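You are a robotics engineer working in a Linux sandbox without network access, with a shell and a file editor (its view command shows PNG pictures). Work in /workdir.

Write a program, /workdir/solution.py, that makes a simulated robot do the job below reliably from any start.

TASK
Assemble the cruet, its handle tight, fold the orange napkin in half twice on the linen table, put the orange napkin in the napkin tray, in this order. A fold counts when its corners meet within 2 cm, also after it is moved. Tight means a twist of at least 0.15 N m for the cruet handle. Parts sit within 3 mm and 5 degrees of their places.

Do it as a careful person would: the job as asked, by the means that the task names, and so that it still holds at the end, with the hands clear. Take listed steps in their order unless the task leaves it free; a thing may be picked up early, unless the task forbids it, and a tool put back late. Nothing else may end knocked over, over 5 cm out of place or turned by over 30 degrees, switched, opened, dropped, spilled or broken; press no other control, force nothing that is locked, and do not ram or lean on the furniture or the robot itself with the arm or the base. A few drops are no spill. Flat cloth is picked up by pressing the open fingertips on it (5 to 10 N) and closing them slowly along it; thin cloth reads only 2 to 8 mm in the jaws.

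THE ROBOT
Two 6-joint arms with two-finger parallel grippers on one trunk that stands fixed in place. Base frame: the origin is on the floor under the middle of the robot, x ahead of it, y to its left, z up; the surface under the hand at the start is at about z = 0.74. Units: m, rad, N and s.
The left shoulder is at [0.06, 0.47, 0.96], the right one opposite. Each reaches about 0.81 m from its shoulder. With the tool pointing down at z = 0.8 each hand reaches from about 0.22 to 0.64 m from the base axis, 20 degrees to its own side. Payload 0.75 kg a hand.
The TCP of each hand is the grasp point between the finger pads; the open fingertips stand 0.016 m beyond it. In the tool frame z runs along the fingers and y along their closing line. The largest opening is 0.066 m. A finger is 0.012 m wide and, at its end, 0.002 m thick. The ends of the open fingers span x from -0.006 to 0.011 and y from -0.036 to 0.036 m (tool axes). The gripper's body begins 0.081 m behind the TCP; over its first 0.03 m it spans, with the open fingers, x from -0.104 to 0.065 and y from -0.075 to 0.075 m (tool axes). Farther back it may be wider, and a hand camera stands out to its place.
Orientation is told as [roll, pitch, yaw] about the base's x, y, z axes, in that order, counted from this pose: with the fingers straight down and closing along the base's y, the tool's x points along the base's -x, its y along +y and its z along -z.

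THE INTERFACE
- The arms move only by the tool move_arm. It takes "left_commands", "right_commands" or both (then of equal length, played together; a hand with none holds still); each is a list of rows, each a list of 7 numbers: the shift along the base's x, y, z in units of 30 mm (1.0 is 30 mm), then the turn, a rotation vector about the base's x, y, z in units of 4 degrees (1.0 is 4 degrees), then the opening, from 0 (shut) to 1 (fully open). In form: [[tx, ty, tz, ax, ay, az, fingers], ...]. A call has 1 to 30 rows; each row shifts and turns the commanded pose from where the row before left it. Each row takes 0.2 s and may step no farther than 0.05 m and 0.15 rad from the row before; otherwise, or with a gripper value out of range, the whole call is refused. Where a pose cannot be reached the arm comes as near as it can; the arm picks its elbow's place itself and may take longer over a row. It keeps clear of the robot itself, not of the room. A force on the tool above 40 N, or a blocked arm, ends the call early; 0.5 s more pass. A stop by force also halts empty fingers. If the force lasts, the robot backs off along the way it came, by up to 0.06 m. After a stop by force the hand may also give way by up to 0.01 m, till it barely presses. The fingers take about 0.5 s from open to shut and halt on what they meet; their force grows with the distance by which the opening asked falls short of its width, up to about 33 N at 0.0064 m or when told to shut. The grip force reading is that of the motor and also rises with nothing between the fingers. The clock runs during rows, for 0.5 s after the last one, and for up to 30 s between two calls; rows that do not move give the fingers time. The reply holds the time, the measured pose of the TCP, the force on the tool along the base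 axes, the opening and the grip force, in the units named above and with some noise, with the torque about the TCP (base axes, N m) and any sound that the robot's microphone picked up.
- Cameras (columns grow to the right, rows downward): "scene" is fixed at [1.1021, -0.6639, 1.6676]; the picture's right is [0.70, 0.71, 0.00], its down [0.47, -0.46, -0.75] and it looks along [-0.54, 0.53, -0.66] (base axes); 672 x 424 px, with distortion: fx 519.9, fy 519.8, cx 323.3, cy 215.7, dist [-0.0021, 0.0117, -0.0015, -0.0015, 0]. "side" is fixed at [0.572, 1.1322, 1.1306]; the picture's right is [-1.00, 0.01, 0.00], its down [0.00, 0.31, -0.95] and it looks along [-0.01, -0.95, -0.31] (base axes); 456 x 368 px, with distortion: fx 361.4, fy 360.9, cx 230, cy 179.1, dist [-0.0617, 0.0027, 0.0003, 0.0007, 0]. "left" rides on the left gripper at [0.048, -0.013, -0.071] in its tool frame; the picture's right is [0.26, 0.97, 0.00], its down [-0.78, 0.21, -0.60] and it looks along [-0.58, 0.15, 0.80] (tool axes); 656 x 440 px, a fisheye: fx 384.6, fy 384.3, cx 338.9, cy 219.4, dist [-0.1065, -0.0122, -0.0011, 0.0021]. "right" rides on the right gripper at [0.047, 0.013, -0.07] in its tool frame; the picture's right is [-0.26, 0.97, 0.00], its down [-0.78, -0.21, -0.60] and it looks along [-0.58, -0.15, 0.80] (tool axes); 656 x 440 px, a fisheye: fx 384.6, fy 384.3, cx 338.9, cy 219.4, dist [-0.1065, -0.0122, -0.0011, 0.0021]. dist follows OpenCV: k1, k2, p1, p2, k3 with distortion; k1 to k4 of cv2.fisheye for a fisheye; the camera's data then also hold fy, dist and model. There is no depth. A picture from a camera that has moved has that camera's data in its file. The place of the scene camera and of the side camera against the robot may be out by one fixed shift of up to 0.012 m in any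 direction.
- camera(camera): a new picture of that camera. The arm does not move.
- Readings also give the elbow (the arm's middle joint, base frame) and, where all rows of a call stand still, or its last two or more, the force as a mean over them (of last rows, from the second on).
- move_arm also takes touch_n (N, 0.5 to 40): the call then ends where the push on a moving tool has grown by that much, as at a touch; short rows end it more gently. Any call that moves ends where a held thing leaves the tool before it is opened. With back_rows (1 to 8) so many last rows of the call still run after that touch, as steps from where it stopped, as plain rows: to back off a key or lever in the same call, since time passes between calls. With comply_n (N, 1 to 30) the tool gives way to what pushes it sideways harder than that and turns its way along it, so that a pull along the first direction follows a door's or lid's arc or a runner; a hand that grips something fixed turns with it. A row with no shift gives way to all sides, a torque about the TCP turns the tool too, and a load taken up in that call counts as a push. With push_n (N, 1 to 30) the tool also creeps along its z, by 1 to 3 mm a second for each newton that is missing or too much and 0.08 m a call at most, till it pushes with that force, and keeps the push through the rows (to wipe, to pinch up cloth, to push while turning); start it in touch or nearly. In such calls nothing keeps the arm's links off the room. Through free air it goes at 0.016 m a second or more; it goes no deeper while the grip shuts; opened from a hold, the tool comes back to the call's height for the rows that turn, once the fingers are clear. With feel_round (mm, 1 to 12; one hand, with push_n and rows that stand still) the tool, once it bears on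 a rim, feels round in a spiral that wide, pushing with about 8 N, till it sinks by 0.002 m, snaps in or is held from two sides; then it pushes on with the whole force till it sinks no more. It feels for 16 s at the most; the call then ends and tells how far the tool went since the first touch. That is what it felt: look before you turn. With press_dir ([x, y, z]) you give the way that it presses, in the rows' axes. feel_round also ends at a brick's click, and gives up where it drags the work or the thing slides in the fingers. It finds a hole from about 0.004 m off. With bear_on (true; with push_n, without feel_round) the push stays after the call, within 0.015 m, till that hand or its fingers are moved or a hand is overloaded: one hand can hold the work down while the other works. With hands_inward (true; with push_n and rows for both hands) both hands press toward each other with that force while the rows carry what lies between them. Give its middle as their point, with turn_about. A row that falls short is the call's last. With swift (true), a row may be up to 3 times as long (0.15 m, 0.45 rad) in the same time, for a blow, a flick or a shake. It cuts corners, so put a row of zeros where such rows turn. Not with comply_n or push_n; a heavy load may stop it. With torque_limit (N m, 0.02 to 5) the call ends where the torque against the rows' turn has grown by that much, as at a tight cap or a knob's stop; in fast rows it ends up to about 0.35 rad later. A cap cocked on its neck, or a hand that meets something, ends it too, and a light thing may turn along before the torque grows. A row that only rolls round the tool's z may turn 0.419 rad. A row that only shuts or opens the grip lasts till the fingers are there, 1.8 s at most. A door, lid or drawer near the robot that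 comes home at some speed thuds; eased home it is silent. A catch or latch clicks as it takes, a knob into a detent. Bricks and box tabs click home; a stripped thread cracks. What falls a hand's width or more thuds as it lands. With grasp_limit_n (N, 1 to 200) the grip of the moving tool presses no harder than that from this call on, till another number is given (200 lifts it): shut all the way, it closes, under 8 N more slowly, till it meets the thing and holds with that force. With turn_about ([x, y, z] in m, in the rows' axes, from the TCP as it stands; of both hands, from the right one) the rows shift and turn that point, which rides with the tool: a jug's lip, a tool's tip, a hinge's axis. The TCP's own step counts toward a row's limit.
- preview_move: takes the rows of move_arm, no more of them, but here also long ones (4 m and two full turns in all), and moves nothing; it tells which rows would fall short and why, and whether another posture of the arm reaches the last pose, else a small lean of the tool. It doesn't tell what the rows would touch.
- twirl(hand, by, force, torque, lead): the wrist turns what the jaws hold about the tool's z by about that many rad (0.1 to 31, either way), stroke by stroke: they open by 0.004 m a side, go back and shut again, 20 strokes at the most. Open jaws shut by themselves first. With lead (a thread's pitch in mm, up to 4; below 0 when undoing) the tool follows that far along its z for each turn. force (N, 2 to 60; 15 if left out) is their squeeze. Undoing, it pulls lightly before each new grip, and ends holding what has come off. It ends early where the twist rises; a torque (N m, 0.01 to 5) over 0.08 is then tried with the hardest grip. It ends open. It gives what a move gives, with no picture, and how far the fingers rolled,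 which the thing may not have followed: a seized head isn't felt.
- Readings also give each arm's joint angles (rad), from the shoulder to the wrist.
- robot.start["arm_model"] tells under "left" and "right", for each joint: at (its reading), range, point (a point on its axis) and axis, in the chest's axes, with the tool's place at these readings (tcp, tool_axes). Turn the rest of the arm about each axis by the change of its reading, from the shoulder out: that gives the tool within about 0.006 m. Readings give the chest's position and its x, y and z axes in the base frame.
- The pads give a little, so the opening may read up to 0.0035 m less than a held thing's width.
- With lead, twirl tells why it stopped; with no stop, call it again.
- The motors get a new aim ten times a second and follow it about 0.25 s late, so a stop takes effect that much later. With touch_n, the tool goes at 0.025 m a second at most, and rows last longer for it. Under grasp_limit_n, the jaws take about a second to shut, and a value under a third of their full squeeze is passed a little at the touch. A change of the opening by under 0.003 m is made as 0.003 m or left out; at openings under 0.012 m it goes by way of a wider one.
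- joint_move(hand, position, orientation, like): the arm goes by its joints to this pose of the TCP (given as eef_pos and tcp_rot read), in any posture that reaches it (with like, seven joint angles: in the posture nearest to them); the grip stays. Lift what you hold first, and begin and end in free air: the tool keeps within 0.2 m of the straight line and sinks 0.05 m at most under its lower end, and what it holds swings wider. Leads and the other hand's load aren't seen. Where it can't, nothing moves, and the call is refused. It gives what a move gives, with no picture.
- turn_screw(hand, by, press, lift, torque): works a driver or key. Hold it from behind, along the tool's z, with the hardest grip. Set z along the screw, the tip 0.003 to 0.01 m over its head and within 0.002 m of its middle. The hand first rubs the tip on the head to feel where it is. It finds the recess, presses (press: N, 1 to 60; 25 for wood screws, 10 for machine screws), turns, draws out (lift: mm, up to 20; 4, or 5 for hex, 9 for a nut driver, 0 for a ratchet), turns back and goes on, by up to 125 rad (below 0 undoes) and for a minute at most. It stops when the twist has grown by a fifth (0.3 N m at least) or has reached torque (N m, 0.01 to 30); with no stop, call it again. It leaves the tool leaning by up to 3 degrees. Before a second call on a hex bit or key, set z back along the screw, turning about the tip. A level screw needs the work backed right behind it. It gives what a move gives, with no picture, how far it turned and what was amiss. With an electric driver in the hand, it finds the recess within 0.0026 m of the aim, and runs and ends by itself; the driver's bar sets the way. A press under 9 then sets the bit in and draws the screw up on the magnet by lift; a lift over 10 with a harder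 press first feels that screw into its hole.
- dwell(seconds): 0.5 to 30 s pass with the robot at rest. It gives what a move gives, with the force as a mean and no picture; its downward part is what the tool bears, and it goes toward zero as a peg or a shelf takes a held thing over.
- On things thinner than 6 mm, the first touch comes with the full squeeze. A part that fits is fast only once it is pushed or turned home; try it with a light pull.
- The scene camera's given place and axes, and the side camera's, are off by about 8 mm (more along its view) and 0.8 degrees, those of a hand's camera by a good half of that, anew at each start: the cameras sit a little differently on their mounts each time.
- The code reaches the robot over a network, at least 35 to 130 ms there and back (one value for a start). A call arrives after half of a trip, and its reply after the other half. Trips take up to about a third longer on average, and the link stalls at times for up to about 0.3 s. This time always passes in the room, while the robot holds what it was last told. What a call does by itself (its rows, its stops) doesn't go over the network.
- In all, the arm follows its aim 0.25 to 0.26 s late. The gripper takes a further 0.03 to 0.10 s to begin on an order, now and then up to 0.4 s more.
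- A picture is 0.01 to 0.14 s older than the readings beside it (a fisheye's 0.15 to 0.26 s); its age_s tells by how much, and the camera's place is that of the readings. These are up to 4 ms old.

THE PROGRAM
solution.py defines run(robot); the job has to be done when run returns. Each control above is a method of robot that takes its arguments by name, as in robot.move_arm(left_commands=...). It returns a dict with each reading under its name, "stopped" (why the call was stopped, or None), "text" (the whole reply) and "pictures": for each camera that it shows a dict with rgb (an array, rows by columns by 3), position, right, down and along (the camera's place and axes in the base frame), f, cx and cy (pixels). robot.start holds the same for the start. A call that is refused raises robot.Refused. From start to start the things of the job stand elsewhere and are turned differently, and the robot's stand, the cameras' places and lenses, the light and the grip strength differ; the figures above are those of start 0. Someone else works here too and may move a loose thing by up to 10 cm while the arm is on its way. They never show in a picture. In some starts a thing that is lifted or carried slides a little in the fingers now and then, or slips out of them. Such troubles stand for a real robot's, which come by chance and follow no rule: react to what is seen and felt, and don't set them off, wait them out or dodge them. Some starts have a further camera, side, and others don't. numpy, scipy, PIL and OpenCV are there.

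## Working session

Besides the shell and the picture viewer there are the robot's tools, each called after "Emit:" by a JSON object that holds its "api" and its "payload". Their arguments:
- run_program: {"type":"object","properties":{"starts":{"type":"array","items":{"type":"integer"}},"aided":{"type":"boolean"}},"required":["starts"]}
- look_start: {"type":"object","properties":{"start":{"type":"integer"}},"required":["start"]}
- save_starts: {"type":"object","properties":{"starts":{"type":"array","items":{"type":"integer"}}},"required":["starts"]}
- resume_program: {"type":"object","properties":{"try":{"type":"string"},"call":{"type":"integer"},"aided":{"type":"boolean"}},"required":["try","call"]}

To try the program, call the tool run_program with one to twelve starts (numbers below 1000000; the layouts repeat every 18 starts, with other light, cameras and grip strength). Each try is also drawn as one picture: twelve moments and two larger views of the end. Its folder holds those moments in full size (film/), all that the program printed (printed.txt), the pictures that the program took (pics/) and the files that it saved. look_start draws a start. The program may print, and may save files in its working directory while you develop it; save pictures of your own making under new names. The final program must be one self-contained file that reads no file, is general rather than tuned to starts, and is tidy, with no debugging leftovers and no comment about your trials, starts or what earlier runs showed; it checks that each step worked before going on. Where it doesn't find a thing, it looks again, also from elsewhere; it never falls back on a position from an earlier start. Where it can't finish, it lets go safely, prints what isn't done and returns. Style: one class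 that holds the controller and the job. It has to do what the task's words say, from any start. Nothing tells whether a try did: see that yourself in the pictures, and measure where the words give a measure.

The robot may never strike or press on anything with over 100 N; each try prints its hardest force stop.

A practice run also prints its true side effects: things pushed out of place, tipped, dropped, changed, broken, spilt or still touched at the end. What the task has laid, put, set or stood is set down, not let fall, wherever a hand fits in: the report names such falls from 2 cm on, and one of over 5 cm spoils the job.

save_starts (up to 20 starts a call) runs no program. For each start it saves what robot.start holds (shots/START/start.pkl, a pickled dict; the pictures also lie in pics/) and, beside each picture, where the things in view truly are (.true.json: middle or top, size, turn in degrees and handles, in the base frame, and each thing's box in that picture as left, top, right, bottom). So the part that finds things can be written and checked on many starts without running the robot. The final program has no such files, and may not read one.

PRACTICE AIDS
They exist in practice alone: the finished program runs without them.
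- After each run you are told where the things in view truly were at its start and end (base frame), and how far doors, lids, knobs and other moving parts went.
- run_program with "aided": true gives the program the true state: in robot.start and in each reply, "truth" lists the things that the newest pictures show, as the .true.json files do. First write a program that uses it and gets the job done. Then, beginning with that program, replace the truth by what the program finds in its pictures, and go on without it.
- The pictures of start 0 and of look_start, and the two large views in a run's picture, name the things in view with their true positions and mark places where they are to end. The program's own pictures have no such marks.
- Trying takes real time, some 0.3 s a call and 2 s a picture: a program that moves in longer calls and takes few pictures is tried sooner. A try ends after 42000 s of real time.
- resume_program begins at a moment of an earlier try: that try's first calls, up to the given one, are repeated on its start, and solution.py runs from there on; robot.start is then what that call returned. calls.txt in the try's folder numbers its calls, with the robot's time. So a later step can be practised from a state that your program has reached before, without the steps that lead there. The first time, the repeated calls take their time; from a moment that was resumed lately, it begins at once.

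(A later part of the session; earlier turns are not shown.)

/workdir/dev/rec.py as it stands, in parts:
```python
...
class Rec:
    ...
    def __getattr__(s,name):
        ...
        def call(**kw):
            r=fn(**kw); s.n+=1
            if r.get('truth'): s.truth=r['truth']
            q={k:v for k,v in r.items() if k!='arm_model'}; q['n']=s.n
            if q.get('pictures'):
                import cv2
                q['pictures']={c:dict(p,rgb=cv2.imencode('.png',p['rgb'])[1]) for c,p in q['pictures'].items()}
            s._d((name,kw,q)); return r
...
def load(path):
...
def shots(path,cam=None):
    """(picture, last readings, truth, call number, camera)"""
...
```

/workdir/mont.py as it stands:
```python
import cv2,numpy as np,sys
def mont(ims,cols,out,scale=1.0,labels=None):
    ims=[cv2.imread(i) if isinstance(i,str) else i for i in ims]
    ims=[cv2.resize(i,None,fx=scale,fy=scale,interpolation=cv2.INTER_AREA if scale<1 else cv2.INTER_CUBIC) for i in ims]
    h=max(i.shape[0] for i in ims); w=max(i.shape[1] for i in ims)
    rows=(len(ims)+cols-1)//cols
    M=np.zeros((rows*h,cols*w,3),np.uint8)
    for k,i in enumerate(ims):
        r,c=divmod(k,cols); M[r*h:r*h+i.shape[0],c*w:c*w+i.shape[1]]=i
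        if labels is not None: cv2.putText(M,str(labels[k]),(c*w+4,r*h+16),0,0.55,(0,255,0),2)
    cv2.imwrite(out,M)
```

```bash
cd /workdir
cat > dev/kin.py <<'E'
import numpy as np
from scipy.spatial.transform import Rotation as Ro
R0=np.diag([-1.,1,-1]); J=[0,1,3,4,5,6]
class Kin:
    def __init__(s,start,h):
        m=start['arm_model'][h]; c=np.array([0,0,0.96])
        s.at=np.array(m['at'])[J]; s.pt=np.array(m['point'])[J]+c; s.ax=np.array(m['axis'])[J]; s.ax/=np.linalg.norm(s.ax,axis=1)[:,None]
        s.tcp=np.array(m['tcp'])+c; s.R=Ro.from_matrix(np.array(m['tool_axes']).T).as_matrix()
    def fk(s,q,jac=False):
        R=np.eye(3); t=np.zeros(3); A=[];P=[]
        Rs=Ro.from_rotvec(s.ax*(q-s.at)[:,None]).as_matrix()
        for i in range(6):
            A.append(R@s.ax[i]); P.append(R@s.pt[i]+t)
            t=t+R@(s.pt[i]-Rs[i]@s.pt[i]); R=R@Rs[i]
        p=R@s.tcp+t; RR=R@s.R
        if jac:
            A=np.array(A); return p,RR,np.vstack([np.cross(A,p-np.array(P)).T,A.T])
        return p,RR
    def ik(s,p,R,q):
        q=np.array(q,float)
        for _ in range(20):
            p1,R1,Jm=s.fk(q,True); e=np.r_[p-p1,Ro.from_matrix(R@R1.T).as_rotvec()]
            if abs(e).max()<1e-7: break
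            q+=np.clip(np.linalg.solve(Jm.T@Jm+1e-8*np.eye(6),Jm.T@e),-.3,.3)
        return q
def rot(rpy): return Ro.from_euler('xyz',rpy).as_matrix()@R0
E
cat > tmp/an1.py <<'E'
import sys; sys.path.insert(0,'/workdir/dev')
from rec import *; from kin import *
np.set_printoptions(precision=1,suppress=True,linewidth=200,sign=' ')
L=load(sys.argv[1]); st=L[0][2]; K=Kin(st,'right')
p=np.array(st['right_eef_pos']); R=rot(st['right_tcp_rot']); qp=K.at
k=0
for name,kw,r in L:
    if name!='move_arm' or 'right_commands' not in kw: continue
    for row in kw['right_commands']:
        p=p+np.array(row[:3])*0.03; R=Ro.from_rotvec(np.radians(4)*np.array(row[3:6])).as_matrix()@R
    qr=np.array(r['right_joint angles'])[J]
    qm=K.ik(np.array(r['right_eef_pos']),rot(r['right_tcp_rot']),qr); qc=K.ik(p,R,qr)
    k+=1
    if k<34 or k>78: print(k,'dq',np.round((qr-qp)*1000).astype(int),'err',np.round((qr-qc)*1000).astype(int),'ik-r',(qm-qr)*1000, 'fk',(K.fk(qr)[0]-r['right_eef_pos'])*1000)
    qp=qr
E
python3 tmp/an1.py runs/003_start0
```

```text
1 dq [-103  334 -144    2 -200 -103] err [ 5 -8 16  2  3  4] ik-r [ 0.   1.2  0.4  0.   0.   0.2] fk [ 0.2  0.1  0.6]
2 dq [-16 103 -42   0 -61 -16] err [ 6 -5 18  2 -2  5] ik-r [-0.4  0.1  1.4  2.  -0.5 -1.3] fk [ 0.4 -0.   0.4]
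3 dq [ -23   67 -143    1   75  -22] err [ 5 -3 20  3 -7  5] ik-r [ 0.6 -1.4  0.3  0.5 -0.  -0.9] fk [ 0.1 -0.3 -0.5]
4 dq [  -1    1   -7    9    9 -603] err [ 4 -2 13 12  2  2] ik-r [-1.1 -0.5  1.   0.  -0.7  1. ] fk [-0.   0.5  0. ]
5 dq [  -6    7  -14    7   14 -612] err [ -2   5  -1  20  16 -10] ik-r [ 0.1  0.8  0.9 -0.1  0.  -0.7] fk [ 0.4  0.1  0.6]
6 dq [   0    7  -10    2   14 -602] err [ -2  12 -11  22  31 -13] ik-r [-0.  -0.6  1.3 -1.2 -0.6  0.7] fk [ 0.2  0.3  0.1]
7 dq [  -1    4   -5  -14    9 -581] err [ -3  16 -16   8  40   6] ik-r [ 0.3  0.6 -0.5 -1.3 -0.3 -0.3] fk [-0.2  0.   0.2]
8 dq [   0    0    3   14  -23 1167] err [ -3  16 -13  22  16 -26] ik-r [ 1.2  0.4 -0.2 -1.2 -0.7  1. ] fk [-0.1 -0.3  0.2]
9 dq [   0    0   18  -18  -25 1222] err [-3 16  5  3 -9 -4] ik-r [ 0.6  0.3 -0.  -0.6  0.1  0.6] fk [ 0.1 -0.1  0.1]
10 dq [  0   0   0 -12   2 609] err [ -3  16   5 -10  -6   5] ik-r [ 0.3  0.1  0.   0.9  0.1 -0.1] fk [ 0.1 -0.3  0. ]
11 dq [  7   0   0  -8  12 609] err [  4  16   4 -18   6  14] ik-r [-0.8  0.1 -1.2 -0.9  2.2  0.2] fk [-0.1  0.5 -0.3]
12 dq [  0   0 -11   0  16 597] err [  4  16  -7 -18  23  11] ik-r [-0.8 -0.3 -0.2  0.   1.3 -1.3] fk [ 0.1  0.4 -0.2]
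13 dq [  0   0  -7   1  14 595] err [  4  16 -14 -16  37   6] ik-r [ 0.1 -1.2  1.4  0.8 -1.8  0.5] fk [ 0.1 -0.2 -0.1]
14 dq [    0     0     9    -3   -30 -1180] err [  4  16  -5 -20   6  26] ik-r [ 0.4 -0.1 -0.9 -1.5  0.2  0.3] fk [-0.3  0.  -0.3]
15 dq [    0     0     5    21    -7 -1216] err [ 4 16  1  2 -2 10] ik-r [-0.1  0.6 -1.7 -0.8  1.   0.5] fk [-0.3  0.1 -0.2]
16 dq [ 146 -309  623 -400 -649  462] err [ 1 11  1 -9 -5  8] ik-r [-0.7 -0.5  0.6  2.6  0.8 -2.2] fk [ 0.3  0.3  0.1]
17 dq [-183  482 -890  513 1112 -523] err [  4 -12  26   3 -15   3] ik-r [-0.1  0.3 -1.2 -0.4  1.3 -1. ] fk [-0.1  0.1 -0.2]
18 dq [-115 -332  541  354 -600 -349] err [ 7 13  1 -5 -3 11] ik-r [-0.3 -0.5  0.8 -0.3 -1.5  1.6] fk [-0.1  0.2  0. ]
19 dq [ 337  129 -229 -818  328  708] err [ -4 -12  21   5 -10  -7] ik-r [-0.4 -0.2  0.3  0.2  0.4  1.5] fk [ 0.1  0.2 -0. ]
20 dq [-267 -213  327  354 -328 -387] err [ 5  8  2  5 -4  4] ik-r [-0.5 -0.7  0.8  1.9 -0.9 -1.2] fk [ 0.1 -0.1 -0. ]
21 dq [  34 -235  152   -5   78   40] err [-7 11 -6  0 -3 -2] ik-r [ 0.8  0.2 -0.   0.9  0.1 -1.5] fk [ 0.1 -0.4  0.1]
22 dq [ 165   57  145   -3 -216  164] err [  1 -14  -3  -3   4   5] ik-r [-1.6  0.3  0.3  1.3 -0.8 -0.4] fk [-0.1  0.3  0.2]
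23 dq [  87 -117  157   -2  -25   91] err [ 3 -5 -3 -6 10 11] ik-r [-0.4 -0.7 -1.1 -0.3  1.7 -0.8] fk [-0.2  0.  -0.4]
24 dq [ 148   49  232 -571 -476  665] err [  5 -26   1   9  16  -5] ik-r [-1.1  0.4  0.1  0.8 -1.1 -2.5] fk [-0.1  0.1  0.1]
25 dq [-375  -42  139   86 -173 -433] err [  8 -20   2  46  13 -41] ik-r [-0.5 -1.1  0.6  6.4 -0.2 -6.9] fk [ 0.2 -0.1 -0.1]
26 dq [-225 -155 -366  493  799 -695] err [ 1 -7 18  3 -1 -2] ik-r [-0.6 -0.5 -0.2  0.5  1.9  0.6] fk [ 0.3  0.1 -0.2]
27 dq [ -173   614  -808    11   215 -1740] err [ 2  5 -4 15 30  1] ik-r [-0.7  0.5  0.8 -0.6 -0.5  0.1] fk [ 0.2  0.4  0.5]
28 dq [-195  318  -82  518  -26 -464] err [  3   6   0   4  25   6] ik-r [-1.4  0.3  1.4  1.8 -1.9 -0.4] fk [ 0.1  0.4  0.4]
29 dq [ -34  227 -232  238  194  -93] err [ 4 13 -9 -3 26 19] ik-r [ 1.5 -0.   1.1 -0.6 -1.9 -0.9] fk [ 0.1 -0.6  0.4]
30 dq [ 224 -349   41 -751  -63  547] err [-13  41 -10  20  29 -18] ik-r [ 0.4  1.6 -0.4  0.4 -0.5  0.1] fk [-0.1 -0.3  0.7]
31 dq [ 380 -459  325  -17   87 1954] err [-3 14  3  2 -5 -4] ik-r [ 0.6 -1.   0.7 -0.3  0.9  1.4] fk [ 0.4 -0.1 -0.2]
32 dq [ 382  148 -220   -5   66  384] err [-3  2  4 -3  0 -2] ik-r [ 1.2  1.2 -0.1 -1.2  1.9 -1.3] fk [ 0.4 -0.   0.5]
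33 dq [ 302  623 -553    0  -66  301] err [ -3 -14  41  -4 -16  -3] ik-r [ 1.3  1.3 -0.3 -1.6  0.1  0.3] fk [ 0.4 -0.2  0.6]
79 dq [ 3  0  0  0  1  2] err [-7  9 16  3 -8 -6] ik-r [-1.6 -0.4  2.2  2.7 -0.  -1.7] fk [ 0.6  0.4  0.4]
80 dq [ 0  0 -2  0  6  2] err [-7 12 17  3 -8 -4] ik-r [-0.8  0.1  0.2  1.4  0.  -2.4] fk [ 0.   0.1  0.1]
81 dq [ 2  0 -7  0  7  0] err [-5 14 13  3 -7 -4] ik-r [-0.9  0.6 -0.1  1.4 -0.2 -0.5] fk [-0.1  0.1  0.2]
82 dq [-2  0 -3  0  5  0] err [-7 17 13  3 -7 -4] ik-r [ 1.4  0.3  0.4  1.1 -0.3 -0.1] fk [ 0.4 -0.7  0.3]
83 dq [ 0  0 -4  0  7  0] err [-7 19 13  3 -6 -4] ik-r [ 1.1 -0.3  0.4  0.4 -1.3 -0.1] fk [ 0.  -0.6 -0. ]
84 dq [ 0  0  0  0  3  0] err [-7 21 16  3 -9 -4] ik-r [ 0.9 -1.5  2.8  0.7 -1.5  0.6] fk [ 0.6 -0.4  0.1]
85 dq [ 0  0  0  0 -1  0] err [-7 19 13  3 -4 -4] ik-r [ 1.1 -1.1  2.2  0.7 -0.2  0.7] fk [ 0.7 -0.4  0.1]
86 dq [ 2  0  0  0 -6  2] err [-5 17  9  3 -4 -2] ik-r [-0.9 -0.3  0.4  0.4 -0.5 -1.1] fk [-0.1  0.3 -0. ]
87 dq [ 0  0  0  0 -5  0] err [-5 14  6  3 -4 -2] ik-r [-1.4  0.8 -1.4  1.4  1.8 -2. ] fk [-0.2  0.3 -0.1]
88 dq [ 0  0  0  0 -7  0] err [-5 12  3  3 -5 -2] ik-r [-0.4 -0.6  1.1  0.7 -0.6 -0.6] fk [ 0.2  0.1  0. ]
89 dq [ 0  0  2  0 -5  0] err [-5  9  2  3 -4 -2] ik-r [-0.8  0.9 -1.3  1.7 -0.2 -1.4] fk [-0.4 -0.1  0.1]
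90 dq [ 0  0  0  0 -4  0] err [-5  7 -1  3 -3 -2] ik-r [-0.1  0.5  0.1  0.3 -1.  -0.3] fk [-0.1 -0.   0.3]
91 dq [ 0  0  5  0 -7  0] err [-5  4  1  3 -4 -2] ik-r [-1.1 -0.3  1.9  2.4 -0.6 -2.1] fk [ 0.4  0.2  0.4]
92 dq [ 0  0  0  0 -3  0] err [-5  2 -2  3 -1 -2] ik-r [-0.4  0.8  0.4  1.4 -0.1 -1. ] fk [ 0.2 -0.   0.5]
93 dq [ 0  0  4  0 -7  0] err [-5 -1 -1  3 -3 -2] ik-r [ 0.1  0.4 -1.1  0.7 -0.2 -1.3] fk [-0.3 -0.3 -0.1]
94 dq [ 0  0  5  0 -7  0] err [-5 -4  1  3 -4 -2] ik-r [ 0.  -0.1  0.6 -0.  -1.3 -1.1] fk [-0.1 -0.   0.1]
95 dq [ 0  0  0  0  0  0] err [ -5  -1   4   3 -10  -2] ik-r [-0.4  0.8 -0.6  0.7  0.9 -1.8] fk [ 0.   0.1  0.2]
96 dq [ 0  0  0  0  7  0] err [-5  2  7  3 -8 -2] ik-r [-0.5  0.5  0.2  1.4 -1.6 -2.2] fk [-0.2 -0.1  0.3]
97 dq [ 0  0  0  0  7  0] err [-5  4 10  3 -7 -2] ik-r [-0.7  0.1  0.9  1.7 -1.6 -2.4] fk [-0.  -0.   0.3]
98 dq [ 0  0  0  0  7  0] err [-5  7 13  3 -6 -2] ik-r [ 0.6  0.3  0.3  0.1 -0.3  0.5] fk [ 0.1 -0.3  0.2]
99 dq [ 0  0  0  0  5  0] err [-5  9 16  3 -6 -2] ik-r [-0.5  0.8 -1.3  1.8  0.5 -2.2] fk [-0.2 -0.2  0. ]
```

```bash
cd /workdir; cat > dev/geo.py <<'E'
import numpy as np, cv2
from scipy.spatial.transform import Rotation as Ro
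class View:
    def __init__(s,p):
        s.rgb=p['rgb']; s.pos=np.array(p['position'],float)
        s.R=Ro.from_matrix(np.array([p['right'],p['down'],p['along']]).T).as_matrix()
        s.f=np.array([p['f'],p.get('fy',p['f'])]); s.c=np.array([p['cx'],p['cy']]); s.k=np.array(p['dist']); s.fish=p['model']=='fisheye'
        s.pos0=s.pos.copy(); s.R0=s.R.copy()
    def pix(s,C):
        x,y,z=C[...,0],C[...,1],C[...,2]; k=s.k
        if s.fish:
            r=np.hypot(x,y)+1e-12; t=np.arctan2(r,z); t=np.minimum(t,1.4); t2=t*t
            g=t*(1+t2*(k[0]+t2*(k[1]+t2*(k[2]+t2*k[3]))))/r
            return np.stack([x*g,y*g],-1)*s.f+s.c
        x=x/z;y=y/z;r2=x*x+y*y;g=1+r2*(k[0]+r2*(k[1]+r2*k[4]))
        return np.stack([x*g+2*k[2]*x*y+k[3]*(r2+2*x*x),y*g+k[2]*(r2+2*y*y)+2*k[3]*x*y],-1)*s.f+s.c
    def proj(s,P): return s.pix((np.asarray(P)-s.pos)@s.R)
    def cray(s,uv):
        uv=np.asarray(uv,float); d=(uv-s.c)/s.f; k=s.k
        if s.fish:
            rd=np.linalg.norm(d,axis=-1)+1e-12; t=rd.copy()
            for _ in range(30):
                t2=t*t; t=np.minimum(rd/(1+t2*(k[0]+t2*(k[1]+t2*(k[2]+t2*k[3])))),1.4)
            return np.concatenate([d*(np.sin(t)/rd)[...,None],np.cos(t)[...,None]],-1)
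        u=cv2.undistortPoints(d.reshape(-1,1,2),np.eye(3),k).reshape(d.shape)
        r=np.concatenate([u,np.ones(u.shape[:-1]+(1,))],-1); return r/np.linalg.norm(r,axis=-1,keepdims=True)
    def ray(s,uv): return s.cray(uv)@s.R.T
    def at(s,uv,z):
        r=s.ray(uv); return s.pos+r*((z-s.pos[2])/r[...,2])[...,None]
    def top(s,z,c,half,res):
        a=np.arange(-half,half+res/2,res); X,Y=np.meshgrid(c[0]+a,c[1]+a,indexing='ij')
        uv=s.proj(np.stack([X,Y,np.full_like(X,z)],-1)).astype(np.float32)
        return cv2.remap(s.rgb,uv[...,0],uv[...,1],cv2.INTER_CUBIC)
def save(n,im): cv2.imwrite(n,im[...,::-1])
E
cat > tmp/an2.py <<'E'
import sys; sys.path[:0]=['/workdir/dev','/workdir']
from rec import *; from geo import *; from mont import *
S=shots('runs/003_start0','right')
ims=[View(S[i]['pic']).top(0.766,(.489,-.324),0.1,0.0005)[...,::-1] for i in (1,3,5,7,12,16)]
mont(ims,3,'tmp/a.png')
mont([S[i]['pic']['rgb'][...,::-1] for i in (24,25,28,29)],2,'tmp/b.png')
E
python3 tmp/an2.py
```

```text
(no output)
```

View /workdir/tmp/a.png

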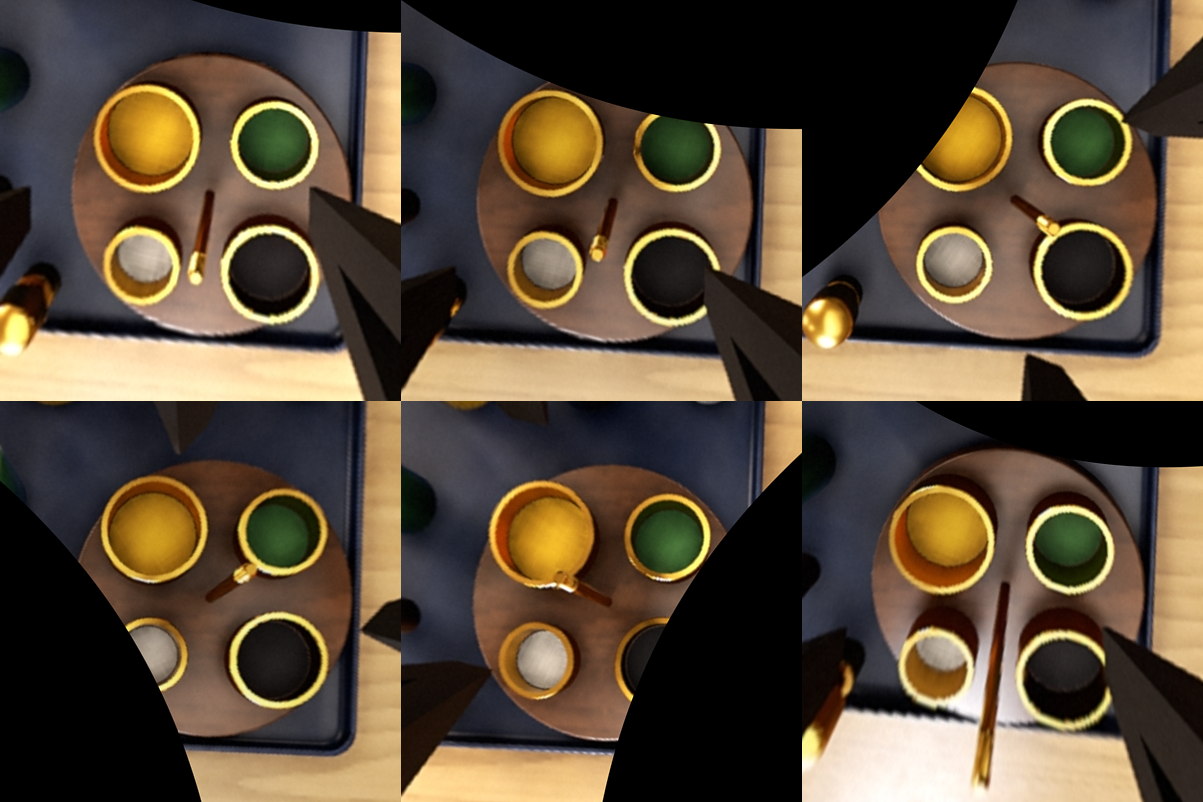

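View /workdir/tmp/b.png

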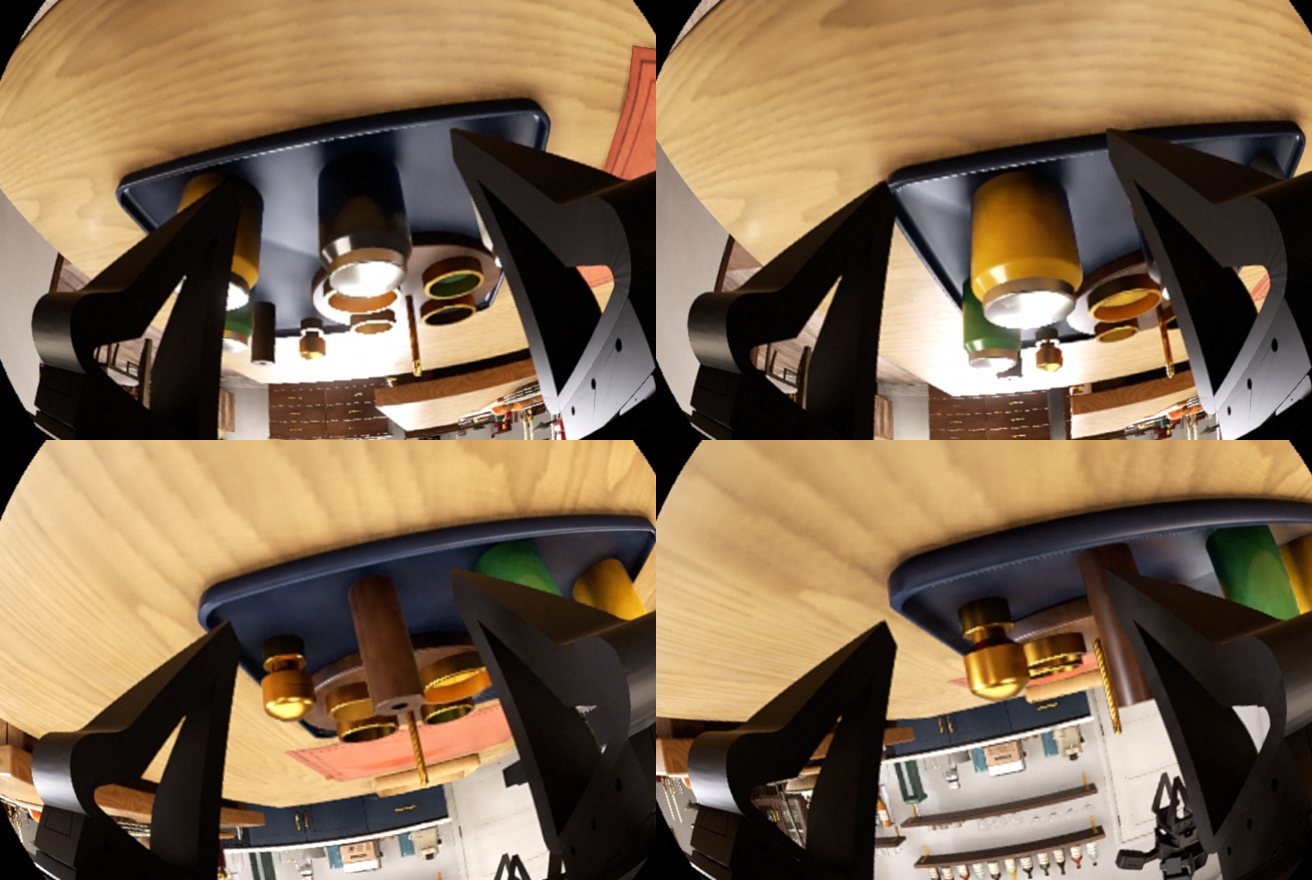

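```bash
cd /workdir; cat > dev/ba.py <<'E'
import sys; sys.path[:0]=['/workdir/dev','/workdir']
from rec import *; from geo import *; from mont import *
import pickle
from scipy.optimize import least_squares
M=dict(Rd=.077,zd=.010,zr=.022,zf=.0105,w=.003,rod=.003,
 mx=-.032,my=-.032,mr=.029,ox=-.032,oy=.032,orr=.0235,sx=.032,sy=-.032,sr=.021,px=.032,py=.032,pr=.026,
 cx=.011,cy=-.126,cr=.0105,cb=.0035,hx=.061,hy=-.096,hr=.013,hz1=.02,hz2=.035,hf=.011,hfz=.01,
 Mx=-.137,My=-.094,Mr=.024,Mc=.019,Ox=-.056,Oy=-.126,Or=.0185,Oc=.0148,Sx=-.134,Sy=.052,Sr=.016,Sc=.0128,Px=-.134,Py=-.018,Pr=.021,Pc=.0168,zs=.044,zc0=.052,zc1=.058)
def feats(M):
    C=[];L=[];O=[]
    C.append((0,0,M['Rd'],M['zd'])); O.append((0,0,0,M['Rd'],0,M['zd']))
    for x,y,r in (('mx','my','mr'),('ox','oy','orr'),('sx','sy','sr'),('px','py','pr')):
        x,y,r=M[x],M[y],M[r]
        C+= [(x,y,r,M['zr']),(x,y,r-M['w'],M['zr']),(x,y,r,M['zd']),(x,y,r-M['w'],M['zf'])]; O.append((x,y,r-M['w'],r,M['zd'],M['zr']))
    L.append((0,0,M['rod'],.015,.074)); O.append((0,0,0,M['rod'],.01,.078))
    x,y=M['cx'],M['cy']; C+=[(x,y,M['cr'],.055),(x,y,M['cb'],.055),(x,y,M['cr'],0)]; L.append((x,y,M['cr'],.003,.052)); O.append((x,y,0,M['cr'],0,.055))
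    x,y=M['hx'],M['hy']; C+=[(x,y,M['hr'],M['hz2']),(x,y,M['hr'],M['hz1']),(x,y,M['hf'],M['hfz']),(x,y,M['hf'],0)]; L+=[(x,y,M['hr'],.023,.033),(x,y,M['hf'],.001,.009)]; O+=[(x,y,0,M['hr'],M['hz1'],M['hz2']),(x,y,0,.009,.034,.039),(x,y,0,M['hf'],0,M['hfz']),(x,y,0,.005,0,.03)]
    for k in 'MOSP':
        x,y,r,c=[M[k+a] for a in 'xyrc']
        C+=[(x,y,r,M['zs']),(x,y,c,M['zc1']),(x,y,c,M['zc0'])]; L.append((x,y,r,.008,.042)); O+=[(x,y,0,r,0,M['zs']),(x,y,0,c,0,M['zc1'])]
    return np.array(C),np.array(L),np.array(O)
C0,L0,_=feats(M)
ci=np.concatenate([[i]*int(max(16,c[2]*2*np.pi/.003)) for i,c in enumerate(C0)]); ca=np.concatenate([np.linspace(0,2*np.pi,(ci==i).sum(),endpoint=False) for i in range(len(C0))])
li=np.concatenate([[i]*2*int((l[4]-l[3])/.003) for i,l in enumerate(L0)]); lt=np.concatenate([np.repeat(np.linspace(0,1,(li==i).sum()//2),2) for i in range(len(L0))]); ls=np.resize([1,-1],len(li))
isstand=np.r_[ci<17,li<1]; isrim=np.r_[np.isin(ci,[1,5,9,13]),li<0]
def pts(M,cam):
    C,L,O=feats(M); c=C[ci]; l=L[li]
    P=np.c_[c[:,0]+c[:,2]*np.cos(ca),c[:,1]+c[:,2]*np.sin(ca),c[:,3]]; T=np.c_[-np.sin(ca),np.cos(ca),0*ca]
    d=cam[:2]-l[:,:2]; a=np.arctan2(d[:,1],d[:,0])+ls*np.arccos(np.minimum(1,l[:,2]/np.linalg.norm(d,axis=1)))
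    Q=np.c_[l[:,0]+l[:,2]*np.cos(a),l[:,1]+l[:,2]*np.sin(a),l[:,3]+lt*(l[:,4]-l[:,3])]
    return np.r_[P,Q],np.r_[T,np.tile([0,0,1.],(len(Q),1))],O
def visible(P,cam,O):
    D=cam-P; ok=np.ones(len(P),bool); s=D[:,:2]/D[:,2:]
    for x,y,ri,ro,z0,z1 in O:
        h0=np.maximum(z0-P[:,2],0); h1=z1-P[:,2]
        a=P[:,:2]+s*h0[:,None]-[x,y]; b=P[:,:2]+s*h1[:,None]-[x,y]; e=b-a
        t=np.clip(-(a*e).sum(1)/((e*e).sum(1)+1e-14),0,1); dm=np.linalg.norm(a+e*t[:,None],axis=1); dM=np.maximum(np.linalg.norm(a,axis=1),np.linalg.norm(b,axis=1))
        ok&=~((h1>h0+1e-4)&(dm<ro-1e-4)&(dM>ri+1e-4))
    return ok
def samp(im,uv):
    return cv2.remap(im,uv[...,0].astype(np.float32),uv[...,1].astype(np.float32),cv2.INTER_LINEAR)
def prep(v,mask):
    f=v.rgb.astype(np.float32); v.im=cv2.GaussianBlur(f,(0,0),0.6); v.mask=mask
    y=cv2.GaussianBlur((f[...,0]+f[...,1])/2-f[...,2],(0,0),1.5); v.g=np.dstack([cv2.Sobel(y,-1,1,0),cv2.Sobel(y,-1,0,1)])/8
def normals(v,P,T):
    uv=v.proj(P); t=v.proj(P+T*1e-4)-uv; t/=np.linalg.norm(t,axis=1)[:,None]+1e-12; return uv,np.c_[-t[:,1],t[:,0]]
def match(v,M,rng,sel):
    P,T,O=pts(M,v.pos); uv,n=normals(v,P,T)
    ok=visible(P,v.pos,O)&(samp(v.mask,uv[None])[0]>0.99)&sel
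    s=np.arange(-rng-1,rng+1.01,0.5); pr=samp(v.im,uv[:,None]+n[:,None]*s[:,None]); g=np.linalg.norm(pr[:,2:]-pr[:,:-2],axis=2); s=s[1:-1]
    pk=(g[:,1:-1]>=g[:,2:])&(g[:,1:-1]>g[:,:-2]); sc=pk*np.sqrt(g[:,1:-1])*np.exp(-.5*(s[1:-1]/(.7*rng))**2); j=sc.argmax(1)+1; i=np.arange(len(j))
    a,b,c=g[i,j-1],g[i,j],g[i,j+1]; off=s[j]+.25*(a-c)/(a-2*b+c-1e-9); ok&=(sc.max(1)>0)&(b>6)
    return np.where(ok)[0],(uv+n*off[:,None])[ok],n[ok]
def setp(v,x,p0,R0): v.pos=p0+x[:3]; v.R=Ro.from_rotvec(x[3:]).as_matrix()@R0
def res(v,M,m): return ((v.proj(pts(M,v.pos)[0][m[0]])-m[1])*m[2]).sum(1)
def jacp(v,M,m):
    p0,R0=v.pos.copy(),v.R.copy(); r=res(v,M,m); Jm=[]
    for k in range(6):
        setp(v,np.eye(6)[k]*1e-6,p0,R0); Jm.append((res(v,M,m)-r)/1e-6)
    v.pos,v.R=p0,R0; return r,np.array(Jm).T
def fit(v,M,rngs,sel):
    for rng in rngs:
        m=match(v,M,rng,sel)
        if len(m[0])<20: return None
        for _ in range(2):
            r,Jm=jacp(v,M,m); w=1/(1+(r/(rng/4))**2)
            x0=np.r_[v.pos-v.pos0,Ro.from_matrix(v.R@v.R0.T).as_rotvec()]; W=np.diag([1/.01**2]*3+[1/.06**2]*3)*rng**2
            setp(v,-np.linalg.solve(Jm.T@(Jm*w[:,None])+W,Jm.T@(w*r)+W@x0),v.pos,v.R)
    return m
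def coarse(v,M):
    P,T,O=pts(M,v.pos); P,T=P[isrim],T[isrim]; best=(-1e9,)
    a=np.arange(-.024,.0241,.001); G=np.stack(np.meshgrid(a,a,[-.015,-.01,-.005,0,.005,.01,.015]),-1).reshape(-1,3)
    n=normals(v,P,T)[1]; uv=v.proj(P[None,::2]+G[:,None]); g=-(samp(v.g,uv)*n[::2]).sum(2)*samp(v.mask,uv)
    v.pos=v.pos-G[np.clip(g,-8,8).sum(1).argmax()]
def draw(v,M,k=1):
    im=cv2.resize(v.rgb[...,::-1],None,fx=k,fy=k,interpolation=cv2.INTER_CUBIC); P,T,O=pts(M,v.pos)
    for u in v.proj(P[visible(P,v.pos,O)]):
        cv2.circle(im,tuple(np.round(((u+.5)*k-.5)*8).astype(int)),5,(255,255,0),-1,cv2.LINE_AA,3)
    return im
def fmask(S):
    ims=np.array([s['pic']['rgb'].max(2) for s in S]); m=(np.percentile(ims,80,axis=0)>95).astype(np.uint8)
    m[:2]=m[-2:]=0; m[:,:2]=m[:,-2:]=0
    return cv2.erode(cv2.morphologyEx(m,cv2.MORPH_CLOSE,np.ones((3,3))),np.ones((9,9))).astype(np.float32)
if __name__=='__main__':
    V=[]
    for st in (0,4,8,11):
        S=shots(f'runs/003_start{st}','right')[:33]; mask=fmask(S)
        for i,s in enumerate(S):
            if i in (24,25,28,29): continue
            v=View(s['pic']); v.o=np.array([.539 if st==11 else .489,-.324,.744]); v.pos-=v.o; v.pos0-=v.o; v.id=(st,i); v.read=s['read']; prep(v,mask); coarse(v,M)
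            fit(v,M,[3,3],isrim); m=fit(v,M,[4,4,3,2],isstand)
            if m is not None: V.append(v)
    for it in range(7):
        sel=isstand if it<2 else np.ones(len(isstand),bool); rng=[3,2,5,4,3,2,2][it]
        keys=[k for k in M if k!='Rd']; H=np.eye(len(keys))*1e4; b=np.zeros(len(keys)); rr=[]
        for v in V:
            fit(v,M,[3,2],isstand if it<4 else sel); m=match(v,M,rng,sel); r,Jp=jacp(v,M,m); v.rms=np.median(abs(r)); rr.append(v.rms)
            Jm=np.array([(res(v,{**M,k:M[k]+1e-6},m)-r)/1e-6 for k in keys]).T; w=1/(1+(r/(rng/4))**2); sw=np.sqrt(w)[:,None]
            Jp*=sw;Jm*=sw;r=r*sw[:,0]; Q=np.linalg.qr(Jp)[0]; Jm-=Q@(Q.T@Jm); H+=Jm.T@Jm; b+=Jm.T@r
        for k,d in zip(keys,np.linalg.solve(H,b)): M[k]-=d
        print(it,np.median(rr))
    print({k:round(x*1000,2) for k,x in M.items()})
    pickle.dump((M,[(v.id,v.pos+v.o,v.R,v.pos0+v.o,v.R0,v.rms,{k:x for k,x in v.read.items() if k!='pictures'}) for v in V]),open('tmp/ba.pkl','wb'))
    mont([draw(V[i],M,2)[:620] for i in (1,20)],1,'tmp/a.png')
E
time python3 dev/ba.py | sed 's/np.float64//g'
```

```text
0 0.8944222647571485
1 0.6885854788044197
2 1.243844859285818
3 1.1178499739479475
4 0.9147852286565228
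5 0.686474155621315
6 0.6520227491775905
{'Rd': 77.0, 'zd': (11.33), 'zr': (22.94), 'zf': (10.21), 'w': (2.23), 'rod': (2.75), 'mx': (-32.54), 'my': (-32.83), 'mr': (28.52), 'ox': (-32.83), 'oy': (32.53), 'orr': (23.06), 'sx': (32.95), 'sy': (-32.62), 'sr': (20.42), 'px': (32.49), 'py': (32.68), 'pr': (25.57), 'cx': (11.09), 'cy': (-126.66), 'cr': (10.26), 'cb': (3.06), 'hx': (61.4), 'hy': (-96.4), 'hr': (12.53), 'hz1': (19.98), 'hz2': (35.89), 'hf': (10.85), 'hfz': (10.8), 'Mx': (-137.69), 'My': (-94.85), 'Mr': (23.94), 'Mc': (19.13), 'Ox': (-56.19), 'Oy': (-126.77), 'Or': (18.38), 'Oc': (14.75), 'Sx': (-135.2), 'Sy': (52.06), 'Sr': (16.04), 'Sc': (12.88), 'Px': (-135.01), 'Py': (-18.33), 'Pr': (20.74), 'Pc': (16.8), 'zs': (45.62), 'zc0': (52.28), 'zc1': (58.16)}
real	1m9.962s
user	1m6.970s
sys	0m4.186s
```

View /workdir/tmp/a.png

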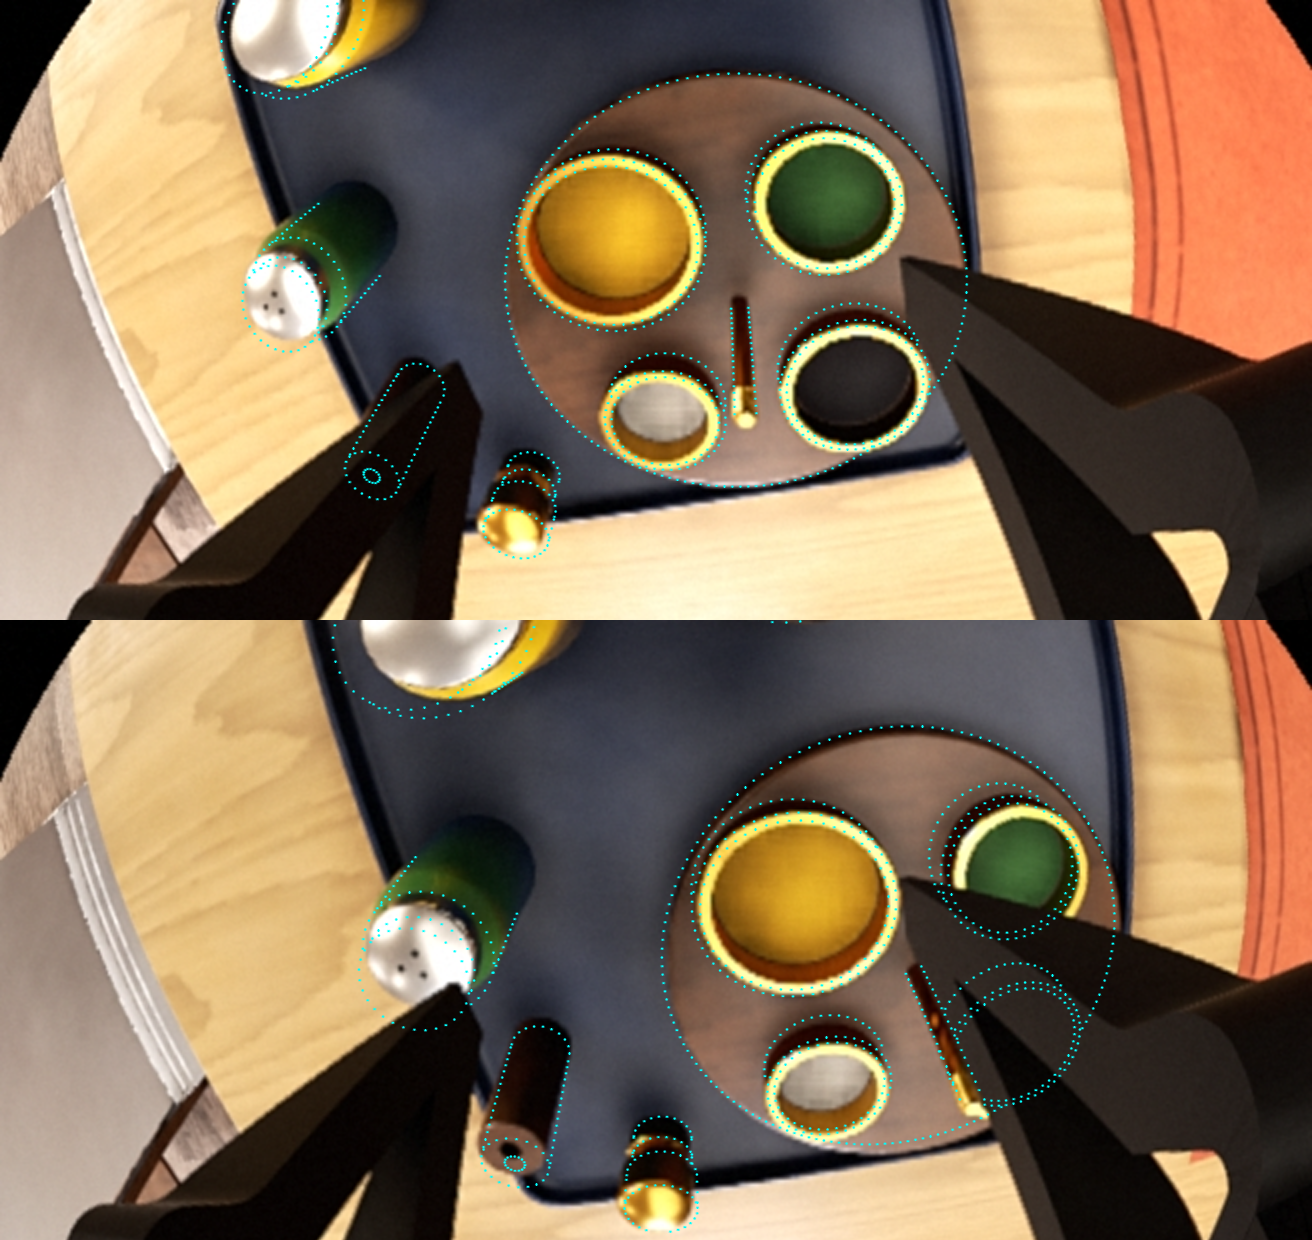

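```bash
cd /workdir; cat > dev/ba2.py <<'E'
from ba import *
import ba
def matchp(v,M,rng):
    P,T,O=pts(M,v.pos); uv,n=normals(v,P,T)
    ok=visible(P,v.pos,O)&(samp(v.mask,uv[None])[0]>0.99)&isrim
    s=np.arange(-rng-1,rng+1.01,0.5); pr=samp(v.im,uv[:,None]+n[:,None]*s[:,None])@np.array([.3,.7,-.8]); g=-(pr[:,2:]-pr[:,:-2]); s=s[1:-1]
    j=(g[:,1:-1]*np.exp(-.5*(s[1:-1]/rng)**2)).argmax(1)+1; i=np.arange(len(j))
    a,b,c=g[i,j-1],g[i,j],g[i,j+1]; off=s[j]+np.clip(.25*(a-c)/(a-2*b+c-1e-9),-.5,.5); ok&=(b>10)
    return np.where(ok)[0],(uv+n*off[:,None])[ok],n[ok]
m0=ba.match
def match(v,M,rng,sel):
    a=matchp(v,M,rng); b=m0(v,M,rng,sel&~isrim)
    return [np.concatenate([x,y]) for x,y in zip(a,b)]
ba.match=match
M.update(Rd=.075,mx=-.034,my=-.034,ox=-.034,oy=.034,sx=.034,sy=-.034,px=.034,py=.034,cr=.01,hr=.0125)
V=[]
for st in (0,4,8,11):
    S=shots(f'runs/003_start{st}','right')[:33]; mask=fmask(S)
    for i,s in enumerate(S):
        if i in (24,25,28,29): continue
        v=View(s['pic']); v.o=np.array([.539 if st==11 else .489,-.324,.744]); v.pos-=v.o; v.pos0-=v.o; v.id=(st,i); v.read=s['read']; prep(v,mask); coarse(v,M)
        m=fit(v,M,[10,8,6,4],isrim)
        if m is not None: V.append(v)
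def step(keys,sel,rng,fsel=None):
    H=np.eye(len(keys))*1e5; b=np.zeros(len(keys)); rr=[]
    for v in V:
        fit(v,M,[min(rng,4)],sel if fsel is None else fsel); m=match(v,M,rng,sel); r,Jp=jacp(v,M,m); v.rms=np.median(abs(r)); rr.append(v.rms)
        Jm=np.array([(res(v,{**M,k:M[k]+1e-6},m)-r)/1e-6 for k in keys]).T; w=1/(1+(r/(rng/3))**2); sw=np.sqrt(w)[:,None]
        Jp*=sw;Jm*=sw;r=r*sw[:,0]; Q=np.linalg.qr(Jp)[0]; Jm-=Q@(Q.T@Jm); H+=Jm.T@Jm; b+=Jm.T@r
    for k,d in zip(keys,np.linalg.solve(H,b)): M[k]-=d*1.3
    print(rng,round(np.median(rr),3),end='; ')
def show(): print('\n',{k:round(float(x)*1000,2) for k,x in M.items()})
for r in (6,4,4,3): step('mr ox oy orr sx sy sr pr'.split(),isrim,r)
s1=isrim|np.r_[ci==0,li==0]
for r in (8,6,4,3): step('mr ox oy orr sx sy sr pr Rd rod'.split(),s1,r)
for r in (3,3,3,2): step('mr ox oy orr sx sy sr pr Rd rod w zr zf'.split(),isstand,r)
show()
pickle.dump((M,V),open('tmp/ba2.pkl','wb'))
mont([draw(V[i],M,2)[:620] for i in (1,20)],1,'tmp/a.png')
E
time python3 dev/ba2.py
```

```text
6 0.449; 4 0.286; 4 0.281; 3 0.265; 8 0.539; 6 0.352; 4 0.319; 3 0.307; 3 0.485; 3 0.351; 3 0.341; 2 0.301; 
 {'Rd': 77.85, 'zd': 10.0, 'zr': 21.82, 'zf': 9.76, 'w': 3.53, 'rod': 2.83, 'mx': -34.0, 'my': -34.0, 'mr': 28.58, 'ox': -33.97, 'oy': 34.04, 'orr': 22.97, 'sx': 33.9, 'sy': -33.97, 'sr': 20.39, 'px': 34.0, 'py': 34.0, 'pr': 25.48, 'cx': 11.0, 'cy': -126.0, 'cr': 10.0, 'cb': 3.5, 'hx': 61.0, 'hy': -96.0, 'hr': 12.5, 'hz1': 20.0, 'hz2': 35.0, 'hf': 11.0, 'hfz': 10.0, 'Mx': -137.0, 'My': -94.0, 'Mr': 24.0, 'Mc': 19.0, 'Ox': -56.0, 'Oy': -126.0, 'Or': 18.5, 'Oc': 14.8, 'Sx': -134.0, 'Sy': 52.0, 'Sr': 16.0, 'Sc': 12.8, 'Px': -134.0, 'Py': -18.0, 'Pr': 21.0, 'Pc': 16.8, 'zs': 44.0, 'zc0': 52.0, 'zc1': 58.0}
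real	1m28.496s
user	1m23.829s
sys	0m5.238s
```

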